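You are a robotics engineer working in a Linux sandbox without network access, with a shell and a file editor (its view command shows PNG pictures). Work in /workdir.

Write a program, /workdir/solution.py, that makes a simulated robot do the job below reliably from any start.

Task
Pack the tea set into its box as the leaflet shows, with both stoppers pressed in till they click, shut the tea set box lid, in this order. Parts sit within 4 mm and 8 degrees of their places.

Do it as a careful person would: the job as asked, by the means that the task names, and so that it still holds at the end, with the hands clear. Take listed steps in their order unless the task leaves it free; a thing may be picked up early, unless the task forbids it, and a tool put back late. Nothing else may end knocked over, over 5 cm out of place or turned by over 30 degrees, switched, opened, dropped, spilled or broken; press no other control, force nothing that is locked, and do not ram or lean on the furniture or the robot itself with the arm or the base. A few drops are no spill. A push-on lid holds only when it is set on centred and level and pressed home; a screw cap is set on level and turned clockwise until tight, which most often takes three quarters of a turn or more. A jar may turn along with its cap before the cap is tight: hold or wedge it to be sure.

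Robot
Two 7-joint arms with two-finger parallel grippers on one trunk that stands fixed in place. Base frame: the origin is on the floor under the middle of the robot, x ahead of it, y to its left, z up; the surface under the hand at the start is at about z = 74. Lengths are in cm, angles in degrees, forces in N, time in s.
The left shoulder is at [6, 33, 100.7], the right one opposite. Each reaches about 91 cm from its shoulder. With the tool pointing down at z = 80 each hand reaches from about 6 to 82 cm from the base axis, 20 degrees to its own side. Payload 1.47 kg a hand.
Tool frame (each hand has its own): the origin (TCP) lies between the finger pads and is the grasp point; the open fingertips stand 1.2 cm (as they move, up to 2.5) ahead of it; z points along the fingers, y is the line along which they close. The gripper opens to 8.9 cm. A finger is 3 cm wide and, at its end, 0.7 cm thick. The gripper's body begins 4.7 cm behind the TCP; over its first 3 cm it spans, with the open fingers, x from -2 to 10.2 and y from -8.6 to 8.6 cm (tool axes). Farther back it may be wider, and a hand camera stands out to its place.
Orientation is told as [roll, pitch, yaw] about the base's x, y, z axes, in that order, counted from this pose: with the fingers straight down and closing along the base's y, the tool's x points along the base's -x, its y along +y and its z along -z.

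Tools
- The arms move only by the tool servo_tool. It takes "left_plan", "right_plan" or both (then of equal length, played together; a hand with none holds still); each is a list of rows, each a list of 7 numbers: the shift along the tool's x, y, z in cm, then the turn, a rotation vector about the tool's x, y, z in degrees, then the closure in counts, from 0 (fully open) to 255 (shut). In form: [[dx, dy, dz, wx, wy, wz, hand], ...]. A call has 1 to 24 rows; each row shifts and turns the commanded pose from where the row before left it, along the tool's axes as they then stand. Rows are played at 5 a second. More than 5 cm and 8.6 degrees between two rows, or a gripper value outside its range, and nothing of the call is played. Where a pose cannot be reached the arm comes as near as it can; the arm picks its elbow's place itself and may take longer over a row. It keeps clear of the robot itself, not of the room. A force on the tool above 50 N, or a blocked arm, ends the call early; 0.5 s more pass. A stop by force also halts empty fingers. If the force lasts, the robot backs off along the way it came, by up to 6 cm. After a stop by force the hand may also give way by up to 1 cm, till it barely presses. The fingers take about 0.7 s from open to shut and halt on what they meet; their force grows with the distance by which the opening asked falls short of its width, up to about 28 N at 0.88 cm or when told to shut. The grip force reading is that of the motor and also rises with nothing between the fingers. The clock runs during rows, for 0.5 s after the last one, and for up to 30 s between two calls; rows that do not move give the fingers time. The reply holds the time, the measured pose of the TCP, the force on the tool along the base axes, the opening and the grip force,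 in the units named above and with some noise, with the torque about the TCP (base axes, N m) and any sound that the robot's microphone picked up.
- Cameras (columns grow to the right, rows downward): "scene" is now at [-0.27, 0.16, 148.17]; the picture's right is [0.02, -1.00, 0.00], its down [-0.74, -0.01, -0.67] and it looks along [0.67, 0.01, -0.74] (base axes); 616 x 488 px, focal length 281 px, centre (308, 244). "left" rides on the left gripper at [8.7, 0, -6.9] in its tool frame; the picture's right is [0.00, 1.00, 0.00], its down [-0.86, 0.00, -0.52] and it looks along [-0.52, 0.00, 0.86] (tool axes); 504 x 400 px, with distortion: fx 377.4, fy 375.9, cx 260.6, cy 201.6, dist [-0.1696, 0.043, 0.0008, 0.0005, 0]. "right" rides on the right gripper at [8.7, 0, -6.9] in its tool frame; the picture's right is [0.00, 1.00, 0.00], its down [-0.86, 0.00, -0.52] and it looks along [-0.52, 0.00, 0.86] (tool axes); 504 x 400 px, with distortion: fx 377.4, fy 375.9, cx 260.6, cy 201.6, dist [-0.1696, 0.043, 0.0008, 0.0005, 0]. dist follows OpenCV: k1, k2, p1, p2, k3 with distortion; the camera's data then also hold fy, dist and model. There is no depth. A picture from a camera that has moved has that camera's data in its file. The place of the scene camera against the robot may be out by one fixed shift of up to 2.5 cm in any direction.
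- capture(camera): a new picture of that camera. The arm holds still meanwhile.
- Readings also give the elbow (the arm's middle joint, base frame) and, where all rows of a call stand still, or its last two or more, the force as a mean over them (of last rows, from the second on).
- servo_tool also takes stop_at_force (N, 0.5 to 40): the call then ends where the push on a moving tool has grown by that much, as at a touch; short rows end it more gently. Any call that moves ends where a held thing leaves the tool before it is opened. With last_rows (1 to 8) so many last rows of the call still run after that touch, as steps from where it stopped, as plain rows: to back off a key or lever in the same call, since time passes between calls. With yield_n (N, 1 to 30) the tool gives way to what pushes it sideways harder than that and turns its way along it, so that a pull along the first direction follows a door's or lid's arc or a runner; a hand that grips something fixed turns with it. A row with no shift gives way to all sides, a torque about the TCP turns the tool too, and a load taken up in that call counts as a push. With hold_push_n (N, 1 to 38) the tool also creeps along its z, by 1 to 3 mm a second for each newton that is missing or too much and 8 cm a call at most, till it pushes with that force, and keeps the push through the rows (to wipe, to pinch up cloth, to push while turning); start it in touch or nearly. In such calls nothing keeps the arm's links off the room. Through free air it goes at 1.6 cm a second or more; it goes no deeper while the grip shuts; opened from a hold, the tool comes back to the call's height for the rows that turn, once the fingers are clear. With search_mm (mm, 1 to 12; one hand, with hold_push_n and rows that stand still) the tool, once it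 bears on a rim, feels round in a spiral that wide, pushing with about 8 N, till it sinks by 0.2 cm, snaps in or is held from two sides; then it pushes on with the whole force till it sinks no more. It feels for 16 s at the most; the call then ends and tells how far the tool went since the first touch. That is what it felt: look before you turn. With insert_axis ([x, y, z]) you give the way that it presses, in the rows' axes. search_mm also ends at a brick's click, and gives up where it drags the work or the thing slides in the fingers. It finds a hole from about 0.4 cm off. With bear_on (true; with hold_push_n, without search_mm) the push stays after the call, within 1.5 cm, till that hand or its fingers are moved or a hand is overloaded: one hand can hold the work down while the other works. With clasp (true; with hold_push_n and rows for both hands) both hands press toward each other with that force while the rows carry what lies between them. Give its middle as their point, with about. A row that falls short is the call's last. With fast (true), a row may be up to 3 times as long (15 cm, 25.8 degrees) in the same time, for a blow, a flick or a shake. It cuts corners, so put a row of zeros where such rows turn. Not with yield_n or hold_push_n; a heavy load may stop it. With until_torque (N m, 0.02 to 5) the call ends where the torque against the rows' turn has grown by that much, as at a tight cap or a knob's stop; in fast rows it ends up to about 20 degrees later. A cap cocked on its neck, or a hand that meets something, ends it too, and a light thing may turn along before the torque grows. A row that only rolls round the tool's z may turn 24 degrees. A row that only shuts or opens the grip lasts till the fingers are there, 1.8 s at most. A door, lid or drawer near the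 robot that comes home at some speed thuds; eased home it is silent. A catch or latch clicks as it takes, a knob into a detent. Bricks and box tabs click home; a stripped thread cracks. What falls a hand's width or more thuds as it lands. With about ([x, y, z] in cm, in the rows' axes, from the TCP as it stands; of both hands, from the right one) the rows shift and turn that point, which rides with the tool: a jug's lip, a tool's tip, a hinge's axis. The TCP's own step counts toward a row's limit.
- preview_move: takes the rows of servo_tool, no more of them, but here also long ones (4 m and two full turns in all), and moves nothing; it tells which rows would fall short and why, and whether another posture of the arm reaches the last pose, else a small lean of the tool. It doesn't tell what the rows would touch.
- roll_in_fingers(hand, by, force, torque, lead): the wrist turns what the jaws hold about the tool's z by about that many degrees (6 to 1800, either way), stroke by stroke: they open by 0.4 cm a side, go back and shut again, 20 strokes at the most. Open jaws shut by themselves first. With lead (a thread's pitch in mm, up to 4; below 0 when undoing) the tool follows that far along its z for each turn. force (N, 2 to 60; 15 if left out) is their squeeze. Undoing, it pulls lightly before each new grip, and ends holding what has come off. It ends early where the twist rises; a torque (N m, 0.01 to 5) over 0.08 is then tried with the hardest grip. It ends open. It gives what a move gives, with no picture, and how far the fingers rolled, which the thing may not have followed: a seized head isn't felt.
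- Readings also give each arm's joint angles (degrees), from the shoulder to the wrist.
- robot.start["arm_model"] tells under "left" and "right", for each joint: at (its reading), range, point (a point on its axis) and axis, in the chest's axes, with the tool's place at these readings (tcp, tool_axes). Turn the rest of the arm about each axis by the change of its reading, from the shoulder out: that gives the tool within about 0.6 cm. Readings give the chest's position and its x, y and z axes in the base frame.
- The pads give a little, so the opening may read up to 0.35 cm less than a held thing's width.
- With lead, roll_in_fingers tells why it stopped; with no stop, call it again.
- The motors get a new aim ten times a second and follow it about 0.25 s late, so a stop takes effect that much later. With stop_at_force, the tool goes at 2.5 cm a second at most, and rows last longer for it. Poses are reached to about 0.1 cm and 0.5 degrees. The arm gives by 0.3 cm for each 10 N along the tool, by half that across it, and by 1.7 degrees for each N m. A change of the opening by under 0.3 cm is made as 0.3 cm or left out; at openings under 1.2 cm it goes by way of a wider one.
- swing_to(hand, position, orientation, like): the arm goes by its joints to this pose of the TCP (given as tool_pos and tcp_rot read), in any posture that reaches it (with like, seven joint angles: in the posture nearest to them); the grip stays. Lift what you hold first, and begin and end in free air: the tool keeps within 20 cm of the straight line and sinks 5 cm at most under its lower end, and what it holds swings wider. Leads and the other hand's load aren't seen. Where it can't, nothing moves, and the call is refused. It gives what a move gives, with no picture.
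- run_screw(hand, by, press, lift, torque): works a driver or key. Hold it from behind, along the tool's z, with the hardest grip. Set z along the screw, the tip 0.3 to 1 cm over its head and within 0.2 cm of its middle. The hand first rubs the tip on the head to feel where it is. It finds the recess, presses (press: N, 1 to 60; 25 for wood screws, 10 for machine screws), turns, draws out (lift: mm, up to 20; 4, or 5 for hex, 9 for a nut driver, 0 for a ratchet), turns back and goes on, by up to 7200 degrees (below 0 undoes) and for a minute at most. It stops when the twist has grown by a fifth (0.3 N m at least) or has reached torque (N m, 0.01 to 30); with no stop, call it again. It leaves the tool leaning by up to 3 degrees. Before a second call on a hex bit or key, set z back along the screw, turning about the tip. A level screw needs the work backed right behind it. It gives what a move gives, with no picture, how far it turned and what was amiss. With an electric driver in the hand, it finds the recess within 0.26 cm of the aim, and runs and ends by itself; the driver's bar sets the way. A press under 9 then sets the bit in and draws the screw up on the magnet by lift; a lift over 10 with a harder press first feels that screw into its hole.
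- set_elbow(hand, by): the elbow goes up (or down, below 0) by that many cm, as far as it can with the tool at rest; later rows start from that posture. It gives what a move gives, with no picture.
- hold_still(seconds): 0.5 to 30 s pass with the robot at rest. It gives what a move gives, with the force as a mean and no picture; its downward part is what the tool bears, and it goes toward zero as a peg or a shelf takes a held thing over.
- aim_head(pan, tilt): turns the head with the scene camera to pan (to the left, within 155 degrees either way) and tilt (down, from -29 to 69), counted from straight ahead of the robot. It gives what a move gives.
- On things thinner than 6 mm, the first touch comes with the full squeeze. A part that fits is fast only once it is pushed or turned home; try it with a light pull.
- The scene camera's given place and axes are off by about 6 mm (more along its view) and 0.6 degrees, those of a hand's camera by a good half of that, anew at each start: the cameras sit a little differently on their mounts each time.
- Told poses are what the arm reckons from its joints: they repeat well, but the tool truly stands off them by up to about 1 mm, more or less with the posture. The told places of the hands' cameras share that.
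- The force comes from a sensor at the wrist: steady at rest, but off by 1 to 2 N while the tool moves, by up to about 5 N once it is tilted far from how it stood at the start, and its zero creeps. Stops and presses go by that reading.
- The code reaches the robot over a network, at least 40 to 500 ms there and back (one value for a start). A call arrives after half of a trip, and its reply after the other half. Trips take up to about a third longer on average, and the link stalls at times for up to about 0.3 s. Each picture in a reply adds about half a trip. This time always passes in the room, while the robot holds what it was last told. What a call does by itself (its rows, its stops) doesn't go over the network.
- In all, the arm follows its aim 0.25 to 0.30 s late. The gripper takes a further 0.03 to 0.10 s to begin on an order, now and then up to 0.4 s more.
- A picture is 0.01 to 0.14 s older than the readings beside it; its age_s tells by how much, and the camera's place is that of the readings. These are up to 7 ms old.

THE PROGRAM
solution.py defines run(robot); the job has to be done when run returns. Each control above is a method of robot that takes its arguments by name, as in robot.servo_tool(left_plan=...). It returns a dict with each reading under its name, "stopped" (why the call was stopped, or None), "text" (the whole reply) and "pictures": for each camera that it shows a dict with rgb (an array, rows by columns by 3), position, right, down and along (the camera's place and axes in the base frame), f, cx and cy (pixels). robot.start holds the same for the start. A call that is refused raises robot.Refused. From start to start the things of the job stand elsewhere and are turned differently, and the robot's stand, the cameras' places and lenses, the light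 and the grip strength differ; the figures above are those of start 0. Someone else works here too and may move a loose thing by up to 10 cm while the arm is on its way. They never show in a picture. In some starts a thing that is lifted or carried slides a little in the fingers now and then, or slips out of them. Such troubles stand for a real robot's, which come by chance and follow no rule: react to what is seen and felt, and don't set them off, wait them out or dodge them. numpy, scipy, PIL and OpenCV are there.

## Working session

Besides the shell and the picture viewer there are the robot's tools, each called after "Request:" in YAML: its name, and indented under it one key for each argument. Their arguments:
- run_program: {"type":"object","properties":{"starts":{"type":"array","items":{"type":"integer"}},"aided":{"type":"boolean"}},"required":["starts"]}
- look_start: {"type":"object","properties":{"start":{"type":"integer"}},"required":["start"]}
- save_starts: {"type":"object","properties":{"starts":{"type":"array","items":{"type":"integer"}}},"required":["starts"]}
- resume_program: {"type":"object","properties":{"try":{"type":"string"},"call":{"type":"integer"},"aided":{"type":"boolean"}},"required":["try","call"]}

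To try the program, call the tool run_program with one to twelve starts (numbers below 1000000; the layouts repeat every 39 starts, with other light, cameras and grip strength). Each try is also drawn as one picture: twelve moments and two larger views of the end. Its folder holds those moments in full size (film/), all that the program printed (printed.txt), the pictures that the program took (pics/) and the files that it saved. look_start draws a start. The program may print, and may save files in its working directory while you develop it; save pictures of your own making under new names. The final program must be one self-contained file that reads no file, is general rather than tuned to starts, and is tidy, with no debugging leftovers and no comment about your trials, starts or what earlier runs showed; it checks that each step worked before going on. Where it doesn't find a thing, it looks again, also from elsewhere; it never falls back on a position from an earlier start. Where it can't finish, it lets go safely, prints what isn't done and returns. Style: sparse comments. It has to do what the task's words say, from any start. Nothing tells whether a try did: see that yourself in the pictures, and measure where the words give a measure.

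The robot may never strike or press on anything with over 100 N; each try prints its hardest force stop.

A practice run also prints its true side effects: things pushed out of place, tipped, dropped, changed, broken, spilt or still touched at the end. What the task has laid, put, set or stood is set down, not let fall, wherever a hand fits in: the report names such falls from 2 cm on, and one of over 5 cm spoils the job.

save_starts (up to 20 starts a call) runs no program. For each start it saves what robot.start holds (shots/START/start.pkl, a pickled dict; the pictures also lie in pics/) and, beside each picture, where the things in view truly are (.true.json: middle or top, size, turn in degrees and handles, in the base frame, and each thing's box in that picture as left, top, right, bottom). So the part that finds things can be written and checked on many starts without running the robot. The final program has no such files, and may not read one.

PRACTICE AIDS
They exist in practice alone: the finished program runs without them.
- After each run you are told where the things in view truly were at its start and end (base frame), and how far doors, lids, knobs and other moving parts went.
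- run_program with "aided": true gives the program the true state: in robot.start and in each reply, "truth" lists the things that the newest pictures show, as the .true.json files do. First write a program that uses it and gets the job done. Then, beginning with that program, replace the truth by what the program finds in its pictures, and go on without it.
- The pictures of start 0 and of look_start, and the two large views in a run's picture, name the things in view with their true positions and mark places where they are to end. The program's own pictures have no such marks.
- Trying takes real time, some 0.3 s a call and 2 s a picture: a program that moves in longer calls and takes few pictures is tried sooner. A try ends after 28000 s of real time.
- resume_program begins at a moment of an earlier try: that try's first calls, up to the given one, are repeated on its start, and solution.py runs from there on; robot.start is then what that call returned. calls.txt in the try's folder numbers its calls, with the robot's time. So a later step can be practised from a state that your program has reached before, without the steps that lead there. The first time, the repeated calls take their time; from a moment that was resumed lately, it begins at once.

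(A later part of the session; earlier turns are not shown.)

View /workdir/dev/v.png

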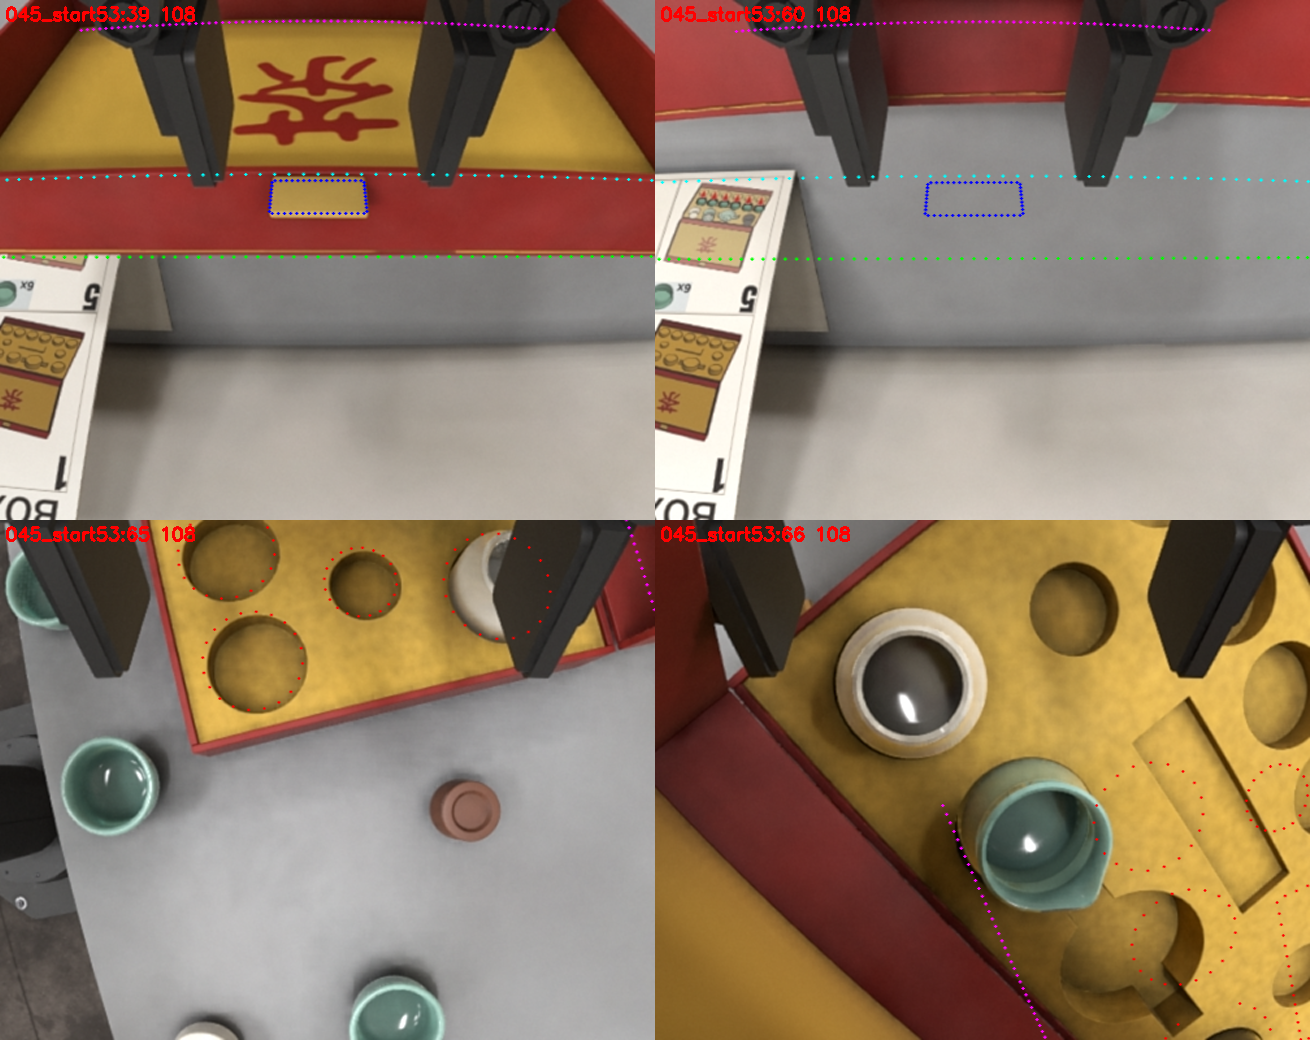

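```bash
cd /workdir/dev; cat > d4.py <<'EOF'
from pics import *
P=pics('045_start50');at=np.array([70.8,-25.9,74])
ims=[]
for i,p in enumerate(P[:70]):
    if p['side']=='scene': continue
    v=mkview(p);v.solids=box_solids(p['box'],p['angle'])
    if v.shows(at[None]+UP*3)[0] and v.depth(at)<50 and i>=8:
        g=[(k,T) for k,T in blobs(v) if norm(T[:3,3]-at)<5]
        s=judge(v,g); s2=judge(v,[(PITCHER,frame(at,-101))])
        print(i,p['who'][-3:-2],'%.0f'%v.depth(at),[(o.kind.name,round(o.score,2),round(o.shown,2),(o.pose[:2,3]-at[:2]).round(1).tolist()) for o in s],'| true',[(round(o.score,2)) for o in s2],'| known',[(k,T[:2,3].round(1).tolist()) for k,T,_ in p['parts'] if norm(T[:3,3]-at)<5])
        x,y=v.project(at+UP*2.5).astype(int);im=cv2.copyMakeBorder(p['pic']['rgb'],90,90,90,90,0)[y:y+180,x:x+180,::-1].copy()[::-1,::-1].copy();cv2.putText(im,str(i),(3,15),0,0.5,(0,0,255),1);ims.append(im)
sheet(ims[:14],7)
EOF
./py d4.py | head -24 | cut -c1-330; sed -n 235,388p ../src/c_vision.py
```

```text
11 ['survey'] 39 [] | true [] | known []
17 ['survey'] 36 [] | true [] | known []
18 ['survey'] 35 [] | true [] | known []
22 ['survey'] 35 [] | true [] | known []
24 ['survey'] 35 [] | true [] | known []
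25 ['survey'] 35 [] | true [] | known []
26 ['survey'] 35 [] | true [] | known []
27 ['survey'] 35 [] | true [] | known []
38 ['survey'] 28 [] | true [] | known []
41 ['survey'] 28 [] | true [] | known []
42 ['survey'] 36 [] | true [np.float64(0.34)] | known []
59 ['survey'] 31 [] | true [np.float64(0.35)] | known []
68 ['close_up'] 24 [('pitcher', np.float64(0.4), np.float64(1.0), [-0.0, -0.0])] | true [np.float64(0.4)] | known []
69 ['close_up'] 24 [('pitcher', np.float64(0.42), np.float64(1.0), [-0.0, 0.0])] | true [np.float64(0.42)] | known []
    measures = bearing(tone) % 360, norm(tone[..., :2]), tone[..., 2] - table
    return np.any([np.all([(low <= value) & (value < high) for value, (low, high) in zip(measures, ranges)], 0)
                   for ranges in COLOURS[colour]], 0)


def likeness(view, kind, pose):
    """How much the picture looks like this kind at this pose, and the share of its outline in view."""
    edges = silhouette(view, kind, pose)
    pixels, normals = on_screen(view, edges, pose)
    shown = view.shows(apply(pose, edges[:, 0]))
    if shown.sum() < 12:
        return 0.0, 0.0
    pixels, normals, scale = pixels[shown], normals[shown], float(view.scale(pose[:3, 3]))

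    def crisp(pixels, normals):
        return crispness(view, pixels, normals, max(1.5, 0.08 * scale)).mean()

    def around(*distances):
        return np.nan_to_num(view.sample(pixels[:, None] + normals[:, None] * np.c_[list(distances)] * scale), nan=4.0)

    inside, outside = around(-0.2, -0.4, -0.6), around(max(0.3, 3.5 / scale))
    table = np.percentile(around(1.0, 1.5)[..., 2], 65)
    heart = view.sample(view.project(apply(pose, circle(*kind.heart[:2], 16))))
    runs_on = coloured(outside, kind.colour, inside[..., 2].mean() + 0.4 if kind.colour == 'black' else table)
    sharp = crisp(pixels, normals)
    signs = np.array([sharp, crisp(*on_screen(view, kind.inner, pose)) if kind.rings else sharp,
                      coloured(inside, kind.colour, table).mean(), 1 - runs_on.mean(),
                      (norm(outside[..., :2]) < 0.1).mean(), coloured(heart, kind.heart[2], table).mean()])
    return float(np.prod((0.1 + 0.9 * signs)**[0.75, 0.15, 0.3, 0.6, 0.25, 0.35])), shown.mean()


def any_way_up(views, kind, point, level):
    """The pose near the point at which a fallen part best fits the views, and how well it does."""
    def sign(view, pose):
        edges, top = silhouette(view, kind, pose), apply(pose, circle(*kind.heart[:2], 16))
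        pixels, normals = on_screen(view, edges[view.shows(apply(pose, edges[:, 0]))], pose)
        scale = float(view.scale(point))
        if len(pixels) < 12:
            return 0.0
        table = np.percentile(np.nan_to_num(view.sample(pixels + 1.2 * scale * normals)[:, 2], nan=4.0), 65)
        facing = max((view.position - top[0]) @ pose[:3, 2] / norm(view.position - top[0]), 0)
        heart = coloured(view.sample(view.project(top)), kind.heart[2], table).mean()
        inside = coloured(view.sample(pixels - 0.4 * scale * normals), kind.colour, table).mean()
        return crispness(view, pixels, normals, max(1.5, 0.08 * scale)).mean() * inside**0.2 * (1 + facing * (heart - 0.5) / 2)

    fits = []
    for lean in [0, 180, *SIDE_RESTS.get(kind, [])] if level else range(0, 181, 45):
        for turn in range(0, 360, 360 if kind.round and lean in (0, 180) else 30):
            turned = frame(turn=turn) @ frame(turn=(0, lean, 0))
            body = apply(turned, kind.body)
            pose, agree = fit(views, lambda view, T: silhouette(view, kind, T),
                              frame(point - [*body.mean(0)[:2], body[:, 2].min()]) @ turned,
                              (1, 1, 0, 0, 0, 15) if level else (1, 1, 1, 15, 15, 15), (1.0, 0.6, 0.3, 0.15),
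                              axes=frame(point + 2 * UP))
            fits.append((pose, agree * np.mean([sign(view, pose) for view in views]) * (1.1 - lean_of(pose) / 900)))
    return max(fits, key=lambda one: one[1])


def blobs(view, floor=TABLE):
    """(kind, pose) for each patch of colour that could be a part standing at this height."""
    tone = cv2.GaussianBlur(view.tone, (0, 0), 1.2)
    scale = float(view.scale(view.point_at(view.centre, floor)[0]))
    shrink = max(1.0, scale / 2)
    small = cv2.resize(np.clip(40 * tone[..., 2], 0, 255).astype(np.uint8), None, fx=1 / shrink, fy=1 / shrink)
    table = cv2.resize(cv2.medianBlur(small, 29), tuple(view.size.tolist())) / 40
    found = []
    for colour in dict.fromkeys(kind.patch[0] for kind in KINDS):
        mask = coloured(tone, colour, table) & (view.covered == 0)
        mask = cv2.morphologyEx(mask.astype(np.uint8), cv2.MORPH_OPEN, np.ones((3, 3)))
        mask = cv2.morphologyEx(mask, cv2.MORPH_CLOSE, np.ones((int(0.4 * scale) | 1,) * 2))
        holes, count = ndimage.label(mask == 0)
        mask[(np.bincount(holes.ravel(), minlength=count + 1) < 22 * scale**2)[holes]] = 1
        depth = cv2.GaussianBlur(cv2.distanceTransform(np.pad(mask, 1), cv2.DIST_L2, 5)[1:-1, 1:-1], (0, 0), 1.5)
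        peaks = np.argwhere((depth == ndimage.maximum_filter(depth, int(2 * scale))) & (depth > 0.5 * scale)
                            & (depth < 6 * scale))
        labels, taken = ndimage.label(mask)[0], []
        for row, column in sorted(peaks.tolist(), key=lambda p: -depth[p[0], p[1]]):
            point, turn = view.point_at([column, row], floor + 1.8)[0], 0.0
            if colour == 'bamboo':
                patch = view.point_at(np.argwhere(labels == labels[row, column])[::5, ::-1], floor + 1)
                if len(patch) < 5 or norm(np.ptp(patch, axis=0)) > 18:
                    continue
                point, turn = patch.mean(0), bearing(np.linalg.eigh(np.cov(patch[:, :2].T))[1][:, 1])
            if view.shows(point[None])[0] and all(norm(point - other) > 2.0 for other in taken):
                taken.append(point)
                found += [(kind, frame([*view.point_at(view.project(point), floor + kind.patch[1])[0, :2], floor], turn))
                          for kind in KINDS if kind.patch[0] == colour]
    return found


def search(view, edges, pose, reach, width, turns=(0,), brighter_outside=False):
    """The pose on a grid around the given one whose edges lie on the strongest steps."""
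    shifts = np.arange(-reach, reach + 1e-6, 1.2 * width)
    poses = pose @ np.array([frame((x, y, 0), a) for x, y, a in grid(shifts, shifts, turns)])
    pixels, normals = on_screen(view, edges[view.shows(apply(pose, edges[:, 0]))], poses)
    normals = normals * max(2.0, width * float(view.scale(pose[:3, 3])))
    change = view.sample(pixels + normals) - view.sample(pixels - normals)
    score = np.clip(np.nan_to_num(change[..., 2] if brighter_outside else step_size(change)), -0.1, 0.3)
    return poses[score.sum(1).argmax()]


@dataclass
class Sighting:
    kind: Kind
    pose: np.ndarray
    score: float
    shown: float


def judge(view, guesses):
    """Sightings for those of the guesses (kind, pose on the table) that the picture bears out."""
    sightings = []
    for kind, pose in guesses:
        pose = search(view, np.r_[silhouette(view, kind, pose, 32), kind.inner[::2]], pose, 1.3, 0.16,
                      (0,) if kind.round else (-5, 0, 5))
        if likeness(view, kind, pose)[0] > 0.15:
            pose, agree = fit_part(view, kind, pose, (1, 1, 0, 0, 0, 0 if kind.round else 10), (0.3, 0.2, 0.15))
            score, shown = likeness(view, kind, pose)
            score *= np.sqrt(agree) * min(1, shown / 0.7) * FAINT.get(kind, 1)
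            if shown > 0.55 and score > 0.3:
                sightings.append(Sighting(kind, pose, score, shown))
    return sightings


def detect(view, sightings):
    """The sightings in one list for each thing, the likeliest first."""
    groups, taken = [], np.zeros(view.covered.shape, np.uint8)
    for one in sorted(sightings, key=lambda s: -s.score - 0.12 * s.kind.radius - 0.3 * (s.kind is BLACK_CADDY and s.score > 0.48)):
        rivals = [group for group in groups
                  if norm((group[0].pose - one.pose)[:2, 3]) < 0.85 * (group[0].kind.radius + one.kind.radius)]
        points = apply(one.pose, one.kind.cloud)
        if rivals:
            if all(other.kind is not one.kind for other in rivals[0]) and one.kind.colour == rivals[0][0].kind.colour:
                rivals[0].append(one)
        elif one.score > 0.42 and view.sample(view.project(points), taken, 0).mean() < 0.5:
            groups.append([one])
            view.paint(points, taken)
    return groups


def foam_edges(view, box):
    """The pockets and the foam's border, which a wall hides where the camera looks over it."""
    walls = WALL_EDGES.copy()
    toward = apply(inverse(box), view.position) - walls[:, 0]
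    walls[(toward * np.cross(walls[:, 1], UP)).sum(1) < 0, 0, 2] = RIM
    return np.r_[BOX_EDGES, walls]


def find_pockets(view, box, reach):
    """The box's pose from the pockets in its foam, and the share of their edges that agree."""
    box = search(view, BOX_EDGES[::3], box, reach, 0.35, (-2, 0, 2) if reach > 2 else (0,), True)
    return fit([view], lambda *_: BOX_EDGES, box, (1, 1, 0.6, 0, 0, 2), (0.8, 0.4, 0.2), True)
```

View /workdir/dev/v.png

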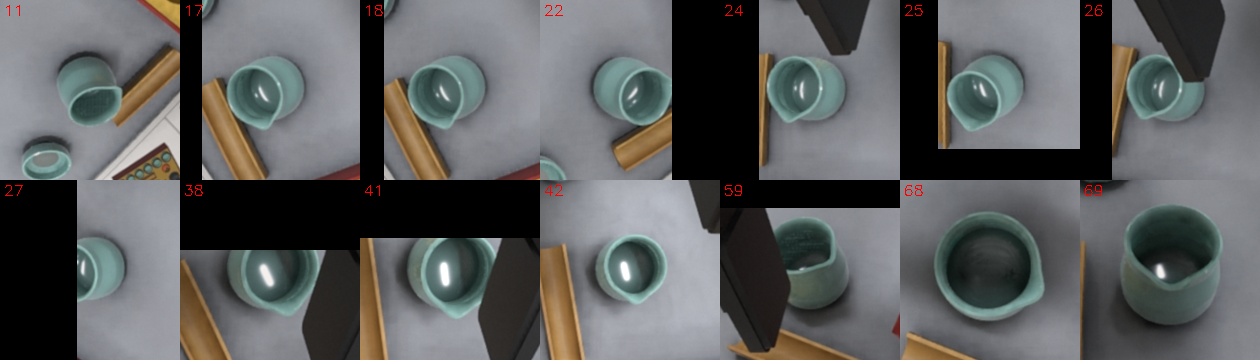

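```bash
cd /workdir; ls; wc -l src/*.py; ls dev | tr '\n' ' '
```

```text
dev
pics
runs
shots
solution.py
src
start0
   350 src/a_models.py
   228 src/b_arm.py
   428 src/c_vision.py
    86 src/d_scene.py
   191 src/e_world.py
   370 src/f_plan.py
   686 src/g_job.py
  2339 total
b1.py b2.py b3.py b4.py b5.py b6.py b7.py b8.py ba.py ba2.py build.sh c1.py c10.py c11.py c12.py c13.py c14.py c15.py c16.py c17.py c18.py c19.py c2.py c20.py c3.py c4.py c5.py c6.py c7.py c8.py c9.py cal0.pkl cam.py close.py col.py crop.py cturn.py d1.py d2.py d3.py d4.py data.py e1.py e2.py ed.py ed1.py exp_common.py false.png feat.py feat2.py feat3.py flip.py grid.py k0.py kin.py la.py lay.py lay2.py lay3.py lib0.py load.py lv.py m0.png m1.png m2.png m3.png miss.png mk.py mkclose.py mkexp.py mkset.py mock.py mont.py mont2.py ortho.py pics.py pit2.py pot2.py potset.py prof.py prof2.py py replay.py resume.py show.py side.py side2.py stubs.py sumrun.py t.py t1.py t2.py t3.py t4.py t69.py tany.py tbox.py tclose.py tclose2.py tdet.py tgrip.py thead.py tlid.py tlid3.py tlid4.py tlid5.py tlip.py tlip2.py tload.py tno.py tplan.py tpolar.py tr.sh trace.py treach.py tscene.py tscoop.py tsit.py tturn.py tworld.py v.png v2.png 
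```

```bash
cd /workdir; cat src/c_vision.py
```

```text
# ---------------------------------------------------------------- seeing

class View:
    """One picture with its camera. tone holds two tints and the log of the brightness."""

    def __init__(self, picture, balance=(0, 0)):
        self.told = frame(picture['position'])
        self.told[:3, :3] = Rotation.from_matrix(
            np.transpose([picture['right'], picture['down'], picture['along']])).as_matrix()
        self.pose = self.told
        self.focal = np.array([picture['f'], picture.get('fy', picture['f'])])
        self.centre = np.array([picture['cx'], picture['cy']]) - 0.5
        self.dist = np.array(picture.get('dist', np.zeros(5)), float)
        rgb = cv2.GaussianBlur(picture['rgb'].astype(np.float32), (0, 0), 0.8) + 10
        red, green, blue = np.log(rgb).transpose(2, 0, 1)
        self.tone = np.dstack([green - red - balance[0], green - blue - balance[1],
                               np.log(rgb.mean(2))]).astype(np.float32)
        self.size = np.array(red.shape[::-1])
        self.covered = np.zeros(red.shape, np.float32)
        self.solids = []

    def mount(self, eye):
        self.pose = self.told @ frame(eye[:3], eye[3:6])

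    def but(self, **changes):
        other = copy.copy(self)
        other.__dict__.update(changes)
        return other

    @property
    def position(self):
        return self.pose[:3, 3]

    def depth(self, points):
        return (points - self.position) @ self.pose[:3, 2]

    def scale(self, points):
        return self.focal[0] / np.maximum(self.depth(points), 1)

    def project(self, points):
        local = (points - self.position) @ self.pose[:3, :3]
        xy = local[..., :2] / np.maximum(local[..., 2:], 0.5)
        r2 = np.minimum((xy**2).sum(-1, keepdims=True), 2)
        k1, k2, p1, p2, k3 = self.dist
        skew = 2 * xy.prod(-1, keepdims=True) * [p1, p2] + (r2 + 2 * xy**2) * [p2, p1]
        return (xy * (1 + r2 * (k1 + r2 * (k2 + r2 * k3))) + skew) * self.focal + self.centre

    def point_at(self, pixels, z):
        xy = (np.reshape(pixels, (-1, 1, 2)) - self.centre) / self.focal
        xy = cv2.undistortPoints(xy, np.eye(3), self.dist)[:, 0]
        rays = np.c_[xy, np.ones(len(xy))] @ self.pose[:3, :3].T
        return self.position + rays * (z - self.position[2]) / np.minimum(rays[:, 2:], -0.05)

    def sample(self, pixels, image=None, outside=np.nan):
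        image = self.tone if image is None else image
        flat = np.ascontiguousarray(pixels, np.float32).reshape(-1, 2)
        rows = np.resize(flat, (len(flat) // 256 + 1, 256, 2)).astype(np.float32)
        values = cv2.remap(image, rows, None, cv2.INTER_LINEAR, borderValue=(outside,) * 4)
        return values.reshape((-1,) + image.shape[2:])[:len(flat)].reshape(pixels.shape[:-1] + image.shape[2:])

    def cover_balls(self, centres, radii):
        near = self.depth(centres) > radii + 0.5
        for pixel, r in zip(self.project(centres[near]), radii[near] * self.scale(centres[near])):
            cv2.circle(self.covered, tuple(pixel.astype(int).tolist()), int(r), 1, -1)

    def paint(self, points, image, value=1, grow=0):
        if self.depth(points).min() > 1:
            hull = cv2.convexHull(self.project(points).round().astype(np.int32))
            cv2.fillConvexPoly(image, hull, value)
            if grow:
                cv2.polylines(image, [hull], True, value, 2 * grow)

    def shows(self, points):
        return (self.sample(self.project(points), self.covered, 1) < 0.5) & in_sight(self.position, points, self.solids)


def in_sight(eye, points, solids):
    clear = np.ones(points.shape[:-1], bool)
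    for planes in solids:
        start = points @ planes[:, :3].T - planes[:, 3]
        end = eye @ planes[:, :3].T - planes[:, 3]
        share = start / (start - end + 1e-9)
        enter = np.where(start > 0, np.where(end > 0, 2, share), 0).max(-1)
        leave = np.where(end > 0, share, 1).min(-1)
        clear &= enter >= leave
    return clear


def step_size(difference):
    return norm(difference * [2.5, 2.0, 1.0])


def silhouette(view, kind, pose, n=56):
    """Edge samples of the part's outline as this view sees it, in the part's frame."""
    cloud = kind.cloud if lean_of(pose) < 12 else kind.body
    pixels = view.project(apply(pose, cloud))
    hull = cv2.convexHull(pixels.astype(np.float32), clockwise=True, returnPoints=False)[:, 0]
    hull = np.r_[hull, hull[0]]
    run = np.r_[0, np.cumsum(norm(np.diff(pixels[hull], axis=0)))]
    at = (np.arange(n) + 0.5) * run[-1] / n
    i = np.searchsorted(run, at) - 1
    a, b = cloud[hull[i]], cloud[hull[i + 1]]
    points = a + (b - a) * ((at - run[i]) / (run[i + 1] - run[i]))[:, None]
    real = norm(points[:, :2]) < np.interp(points[:, 2], kind.z, kind.r) + 0.05 if kind.round else (
        np.hypot(points[:, 1], points[:, 2] - 1.5) > 1.4)
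    return np.stack([points, (b - a) / norm(b - a)[:, None]], 1)[real]


def on_screen(view, edges, pose):
    """Pixels and outward normals of edge samples, for one pose or a stack of them."""
    pixels = view.project(apply(pose, edges[:, 0]))
    along = view.project(apply(pose, edges[:, 0] + 0.01 * edges[:, 1])) - pixels
    return pixels, along[..., ::-1] * [-1, 1] / (norm(along)[..., None] + 1e-9)


def contrast(view, pixels, normals, reach):
    return np.nan_to_num(step_size(view.sample(pixels - reach * normals) - view.sample(pixels + reach * normals)))


def find_edges(view, edges, pose, span, brighter_outside=False):
    """For each sample, where within span cm of it the picture has a step."""
    points = apply(pose, edges[:, 0])
    pixels, normals = on_screen(view, edges, pose)
    reach = max(2.0, span * float(np.median(view.scale(points))))
    offsets = np.arange(-np.ceil(2 * reach) - 3, np.ceil(2 * reach) + 4) / 2
    lines = view.sample(pixels[:, None] + normals[:, None] * offsets[:, None])
    change = lines[:, 4:] - lines[:, :-4]
    strength = np.nan_to_num(change[..., 2] if brighter_outside else step_size(change))
    offsets = offsets[2:-2]
    peak = (strength[:, 1:-1] >= strength[:, 2:]) & (strength[:, 1:-1] > strength[:, :-2])
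    merit = peak * np.minimum(strength[:, 1:-1], 0.3) * np.exp(-0.7 * (offsets[1:-1] / reach)**2)
    best, rows = merit.argmax(1) + 1, np.arange(len(edges))
    before, top, after = (strength[rows, best + k] for k in (-1, 0, 1))
    offset = offsets[best] + 0.25 * (before - after) / np.minimum(before - 2 * top + after, -1e-6)
    shown = view.shows(points)
    found = shown & (merit.max(1) > 0) & (top > 0.04)
    return edges[found, 0], (pixels + normals * offset[:, None])[found], normals[found], shown.sum()


def misfit(view, pose, found):
    points, pixels, normals, _ = found
    return ((view.project(apply(pose, points)) - pixels) * normals).sum(1)


def adjust(residuals, x, spread, softness):
    """Robust least squares; spread tells how far each unknown is expected to be from zero."""
    free = np.flatnonzero(spread)
    for _ in range(3):
        r = residuals(x)
        J = np.transpose([(residuals(x + 0.01 * np.eye(len(x))[i]) - r) / 0.01 for i in free])
        weighted = J.T / (1 + (r / softness)**2) / softness**2 / 4
        prior = np.asarray(spread, float)[free]**-2
        x = x.copy()
        x[free] -= np.linalg.solve(weighted @ J + np.diag(prior), weighted @ r + prior * x[free])
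    return x


def fit(views, edges_at, pose, spread, spans, brighter_outside=False, axes=None):
    """Move a pose onto the pictures' edges. Gives the pose and the share of edges that agree.

    spread holds three shifts and three turns, in the frame of the given axes or that of the pose.
    """
    basis = pose if axes is None else axes
    offset = inverse(basis) @ pose

    def shift(x):
        return basis @ frame(x[:3], x[3:]) @ offset

    def residuals(x):
        return np.concatenate([misfit(view, shift(x), edges) for view, edges in zip(views, found)])

    x = np.zeros(6)
    for span in spans:
        found = [find_edges(view, edges_at(view, shift(x)), shift(x), span, brighter_outside) for view in views]
        if sum(len(edges[0]) for edges in found) < 8:
            return pose, 0.0
        scale = float(views[-1].scale(shift(x)[:3, 3]))
        x = adjust(residuals, x, spread, max(0.5, 0.25 * span * scale))
    agreeing = (np.abs(residuals(x)) < max(0.9, 0.07 * scale)).sum()
    return shift(x), float(agreeing / max(sum(edges[3] for edges in found), 16))


def marks_of(view, kind, pose):
    """Edge samples that show how the part is turned, without those that this view hides."""
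    eye, edges = apply(inverse(pose), view.position), [kind.marks]
    if kind is PITCHER:
        toward = eye - kind.marks[:, 0]
        return kind.marks[(np.cross(kind.marks[:, 1], UP) * toward).sum(1) < 0.12 * norm(toward)]
    if not kind.tubes:
        return kind.marks
    for tube, side in itertools.product(kind.tubes, (1, -1)):
        out = np.cross(np.gradient(tube[:, :3], axis=0), eye - tube[:, :3])
        edges.append(outline(tube[:, :3] + side * tube[:, 3:] * out / norm(out)[:, None], closed=False))
    edges = np.concatenate(edges)
    rays = edges[:, None, 0] + np.linspace(0, 8, 17)[:, None] * (eye - edges[:, None, 0]) / norm(eye)
    return edges[(norm(rays[..., :2]) > np.interp(rays[..., 2], kind.z, kind.r, 0, 0)).all(1)]


def fit_part(view, kind, pose, spread, spans, marks=False, axes=None):
    def edges_at(_, T):
        return np.r_[silhouette(view, kind, T), kind.inner, marks_of(view, kind, T) if marks else NO_EDGES]
    return fit([view], edges_at, pose, spread, spans, axes=axes)


def crispness(view, pixels, normals, reach, full=0.1):
    """From 0 to 1, how much more the picture changes across each edge sample than along it."""
    across, along = (contrast(view, pixels, d, reach) for d in (normals, normals[..., ::-1] * [-1, 1]))
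    return np.clip((across - along) / full, 0, 1)


def turn_of(view, kind, pose):
    """The pose turned so that the part's marks lie on edges, and how clear a match that is."""
    turns, reach = np.arange(0, kind.period, 2.0), max(1.2, 0.08 * float(view.scale(pose[:3, 3])))

    def match(turned):
        marks = marks_of(view, kind, turned)
        pixels, normals = on_screen(view, marks, turned)
        shown = view.shows(apply(turned, marks[:, 0]))
        if kind is POT_LID:
            around = np.sort(view.sample(pixels + 1.5 * reach * normals)[:, 2])
            return np.nan_to_num(around[1] - view.sample(pixels.mean(0))[2]) * shown.all()
        return (crispness(view, pixels, normals, reach, 0.2) - 0.15) @ shown / 30

    score = ndimage.gaussian_filter1d([match(pose @ frame(turn=a)) for a in turns], 1, mode='wrap')
    best = score.argmax()
    rival = score[np.abs(wrap(turns - turns[best], kind.period)) > 20].max()
    pose = fit_part(view, kind, pose @ frame(turn=turns[best]), (0.1, 0.1, 0.05, 1, 1, 3), (0.15, 0.1), True)[0]
    return pose, float(score[best] - rival)


def coloured(tone, colour, table):
    """Which samples have this colour, given the brightness of the table around them."""
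    measures = bearing(tone) % 360, norm(tone[..., :2]), tone[..., 2] - table
    return np.any([np.all([(low <= value) & (value < high) for value, (low, high) in zip(measures, ranges)], 0)
                   for ranges in COLOURS[colour]], 0)


def likeness(view, kind, pose):
    """How much the picture looks like this kind at this pose, and the share of its outline in view."""
    edges = silhouette(view, kind, pose)
    pixels, normals = on_screen(view, edges, pose)
    shown = view.shows(apply(pose, edges[:, 0]))
    if shown.sum() < 12:
        return 0.0, 0.0
    pixels, normals, scale = pixels[shown], normals[shown], float(view.scale(pose[:3, 3]))

    def crisp(pixels, normals):
        return crispness(view, pixels, normals, max(1.5, 0.08 * scale)).mean()

    def around(*distances):
        return np.nan_to_num(view.sample(pixels[:, None] + normals[:, None] * np.c_[list(distances)] * scale), nan=4.0)

    inside, outside = around(-0.2, -0.4, -0.6), around(max(0.3, 3.5 / scale))
    table = np.percentile(around(1.0, 1.5)[..., 2], 65)
    heart = view.sample(view.project(apply(pose, circle(*kind.heart[:2], 16))))
    runs_on = coloured(outside, kind.colour, inside[..., 2].mean() + 0.4 if kind.colour == 'black' else table)
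    sharp = crisp(pixels, normals)
    signs = np.array([sharp, crisp(*on_screen(view, kind.inner, pose)) if kind.rings else sharp,
                      coloured(inside, kind.colour, table).mean(), 1 - runs_on.mean(),
                      (norm(outside[..., :2]) < 0.1).mean(), coloured(heart, kind.heart[2], table).mean()])
    return float(np.prod((0.1 + 0.9 * signs)**[0.75, 0.15, 0.3, 0.6, 0.25, 0.35])), shown.mean()


def any_way_up(views, kind, point, level):
    """The pose near the point at which a fallen part best fits the views, and how well it does."""
    def sign(view, pose):
        edges, top = silhouette(view, kind, pose), apply(pose, circle(*kind.heart[:2], 16))
        pixels, normals = on_screen(view, edges[view.shows(apply(pose, edges[:, 0]))], pose)
        scale = float(view.scale(point))
        if len(pixels) < 12:
            return 0.0
        table = np.percentile(np.nan_to_num(view.sample(pixels + 1.2 * scale * normals)[:, 2], nan=4.0), 65)
        facing = max((view.position - top[0]) @ pose[:3, 2] / norm(view.position - top[0]), 0)
        heart = coloured(view.sample(view.project(top)), kind.heart[2], table).mean()
        inside = coloured(view.sample(pixels - 0.4 * scale * normals), kind.colour, table).mean()
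        return crispness(view, pixels, normals, max(1.5, 0.08 * scale)).mean() * inside**0.2 * (1 + facing * (heart - 0.5) / 2)

    fits = []
    for lean in [0, 180, *SIDE_RESTS.get(kind, [])] if level else range(0, 181, 45):
        for turn in range(0, 360, 360 if kind.round and lean in (0, 180) else 30):
            turned = frame(turn=turn) @ frame(turn=(0, lean, 0))
            body = apply(turned, kind.body)
            pose, agree = fit(views, lambda view, T: silhouette(view, kind, T),
                              frame(point - [*body.mean(0)[:2], body[:, 2].min()]) @ turned,
                              (1, 1, 0, 0, 0, 15) if level else (1, 1, 1, 15, 15, 15), (1.0, 0.6, 0.3, 0.15),
                              axes=frame(point + 2 * UP))
            fits.append((pose, agree * np.mean([sign(view, pose) for view in views]) * (1.1 - lean_of(pose) / 900)))
    return max(fits, key=lambda one: one[1])


def blobs(view, floor=TABLE):
    """(kind, pose) for each patch of colour that could be a part standing at this height."""
    tone = cv2.GaussianBlur(view.tone, (0, 0), 1.2)
    scale = float(view.scale(view.point_at(view.centre, floor)[0]))
    shrink = max(1.0, scale / 2)
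    small = cv2.resize(np.clip(40 * tone[..., 2], 0, 255).astype(np.uint8), None, fx=1 / shrink, fy=1 / shrink)
    table = cv2.resize(cv2.medianBlur(small, 29), tuple(view.size.tolist())) / 40
    found = []
    for colour in dict.fromkeys(kind.patch[0] for kind in KINDS):
        mask = coloured(tone, colour, table) & (view.covered == 0)
        mask = cv2.morphologyEx(mask.astype(np.uint8), cv2.MORPH_OPEN, np.ones((3, 3)))
        mask = cv2.morphologyEx(mask, cv2.MORPH_CLOSE, np.ones((int(0.4 * scale) | 1,) * 2))
        holes, count = ndimage.label(mask == 0)
        mask[(np.bincount(holes.ravel(), minlength=count + 1) < 22 * scale**2)[holes]] = 1
        depth = cv2.GaussianBlur(cv2.distanceTransform(np.pad(mask, 1), cv2.DIST_L2, 5)[1:-1, 1:-1], (0, 0), 1.5)
        peaks = np.argwhere((depth == ndimage.maximum_filter(depth, int(2 * scale))) & (depth > 0.5 * scale)
                            & (depth < 6 * scale))
        labels, taken = ndimage.label(mask)[0], []
        for row, column in sorted(peaks.tolist(), key=lambda p: -depth[p[0], p[1]]):
            point, turn = view.point_at([column, row], floor + 1.8)[0], 0.0
            if colour == 'bamboo':
                patch = view.point_at(np.argwhere(labels == labels[row, column])[::5, ::-1], floor + 1)
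                if len(patch) < 5 or norm(np.ptp(patch, axis=0)) > 18:
                    continue
                point, turn = patch.mean(0), bearing(np.linalg.eigh(np.cov(patch[:, :2].T))[1][:, 1])
            if view.shows(point[None])[0] and all(norm(point - other) > 2.0 for other in taken):
                taken.append(point)
                found += [(kind, frame([*view.point_at(view.project(point), floor + kind.patch[1])[0, :2], floor], turn))
                          for kind in KINDS if kind.patch[0] == colour]
    return found


def search(view, edges, pose, reach, width, turns=(0,), brighter_outside=False):
    """The pose on a grid around the given one whose edges lie on the strongest steps."""
    shifts = np.arange(-reach, reach + 1e-6, 1.2 * width)
    poses = pose @ np.array([frame((x, y, 0), a) for x, y, a in grid(shifts, shifts, turns)])
    pixels, normals = on_screen(view, edges[view.shows(apply(pose, edges[:, 0]))], poses)
    normals = normals * max(2.0, width * float(view.scale(pose[:3, 3])))
    change = view.sample(pixels + normals) - view.sample(pixels - normals)
    score = np.clip(np.nan_to_num(change[..., 2] if brighter_outside else step_size(change)), -0.1, 0.3)
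    return poses[score.sum(1).argmax()]


@dataclass
class Sighting:
    kind: Kind
    pose: np.ndarray
    score: float
    shown: float


def judge(view, guesses):
    """Sightings for those of the guesses (kind, pose on the table) that the picture bears out."""
    sightings = []
    for kind, pose in guesses:
        pose = search(view, np.r_[silhouette(view, kind, pose, 32), kind.inner[::2]], pose, 1.3, 0.16,
                      (0,) if kind.round else (-5, 0, 5))
        if likeness(view, kind, pose)[0] > 0.15:
            pose, agree = fit_part(view, kind, pose, (1, 1, 0, 0, 0, 0 if kind.round else 10), (0.3, 0.2, 0.15))
            score, shown = likeness(view, kind, pose)
            score *= np.sqrt(agree) * min(1, shown / 0.7) * FAINT.get(kind, 1)
            if shown > 0.55 and score > 0.3:
                sightings.append(Sighting(kind, pose, score, shown))
    return sightings


def detect(view, sightings):
    """The sightings in one list for each thing, the likeliest first."""
    groups, taken = [], np.zeros(view.covered.shape, np.uint8)
    for one in sorted(sightings, key=lambda s: -s.score - 0.12 * s.kind.radius - 0.3 * (s.kind is BLACK_CADDY and s.score > 0.48)):
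        rivals = [group for group in groups
                  if norm((group[0].pose - one.pose)[:2, 3]) < 0.85 * (group[0].kind.radius + one.kind.radius)]
        points = apply(one.pose, one.kind.cloud)
        if rivals:
            if all(other.kind is not one.kind for other in rivals[0]) and one.kind.colour == rivals[0][0].kind.colour:
                rivals[0].append(one)
        elif one.score > 0.42 and view.sample(view.project(points), taken, 0).mean() < 0.5:
            groups.append([one])
            view.paint(points, taken)
    return groups


def foam_edges(view, box):
    """The pockets and the foam's border, which a wall hides where the camera looks over it."""
    walls = WALL_EDGES.copy()
    toward = apply(inverse(box), view.position) - walls[:, 0]
    walls[(toward * np.cross(walls[:, 1], UP)).sum(1) < 0, 0, 2] = RIM
    return np.r_[BOX_EDGES, walls]


def find_pockets(view, box, reach):
    """The box's pose from the pockets in its foam, and the share of their edges that agree."""
    box = search(view, BOX_EDGES[::3], box, reach, 0.35, (-2, 0, 2) if reach > 2 else (0,), True)
    return fit([view], lambda *_: BOX_EDGES, box, (1, 1, 0.6, 0, 0, 2), (0.8, 0.4, 0.2), True)


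def follow_box(view, box):
    """The pose of a box that may have been nudged, and the share of its edges that agree."""
    def settle(start):
        return fit([view], foam_edges, start, (0.3, 0.3, 0.05, 0, 0, 0.3), (0.5, 0.25, 0.12), True)

    here = settle(box)
    if here[1] > 0.7:
        return here
    there = settle(search(view, foam_edges(view, box)[::2], box, 3.2, 0.3, range(-9, 10, 3), True))
    there = settle(search(view, foam_edges(view, there[0]), there[0], 0.4, 0.15, range(-2, 3), True))
    return there if there[1] > max(here[1] + 0.15, 0.6) else here


def follow_lid(view, box, angle):
    """The angle near this one at which the picture has the edges of the lid's front wall."""
    angles = angle + np.arange(-10, 10.1, 0.25)
    pixels, normals = on_screen(view, LID_EDGES, np.array([lid_frame(box, a) for a in angles]))
    shown = view.sample(pixels, view.covered, 1) < 0.5
    score = (crispness(view, pixels, normals, 1.5, 0.25) * shown).sum(1) / np.maximum(shown.sum(1), 20)
    return angles[score.argmax()] if score.max() > 0.85 else angle


def fit_mount(views, boxes):
    """How the camera sits on its hand, and the box's pose, from where several views have the box."""
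    found = [find_edges(view, BOX_EDGES, box, 0.15, True) for view, box in zip(views, boxes)]
    start = frame([*boxes[-1][:2, 3], TABLE], yaw_of(boxes[-1]))

    def placed(x):
        for view in views:
            view.mount(x)
        return start @ frame((x[6], x[7], 0), x[8])

    def residuals(x):
        box = placed(x)
        return np.concatenate([misfit(view, box, edges) for view, edges in zip(views, found)])

    x = np.zeros(9)
    for softness in (30, 5, 1, 0.6):
        x = adjust(residuals, x, np.array([0.3, 0.3, 0.6, 0.3, 0.3, 0.3, 2, 2, 2]) * max(1, softness / 2), softness)
    return x[:6], placed(x)
```

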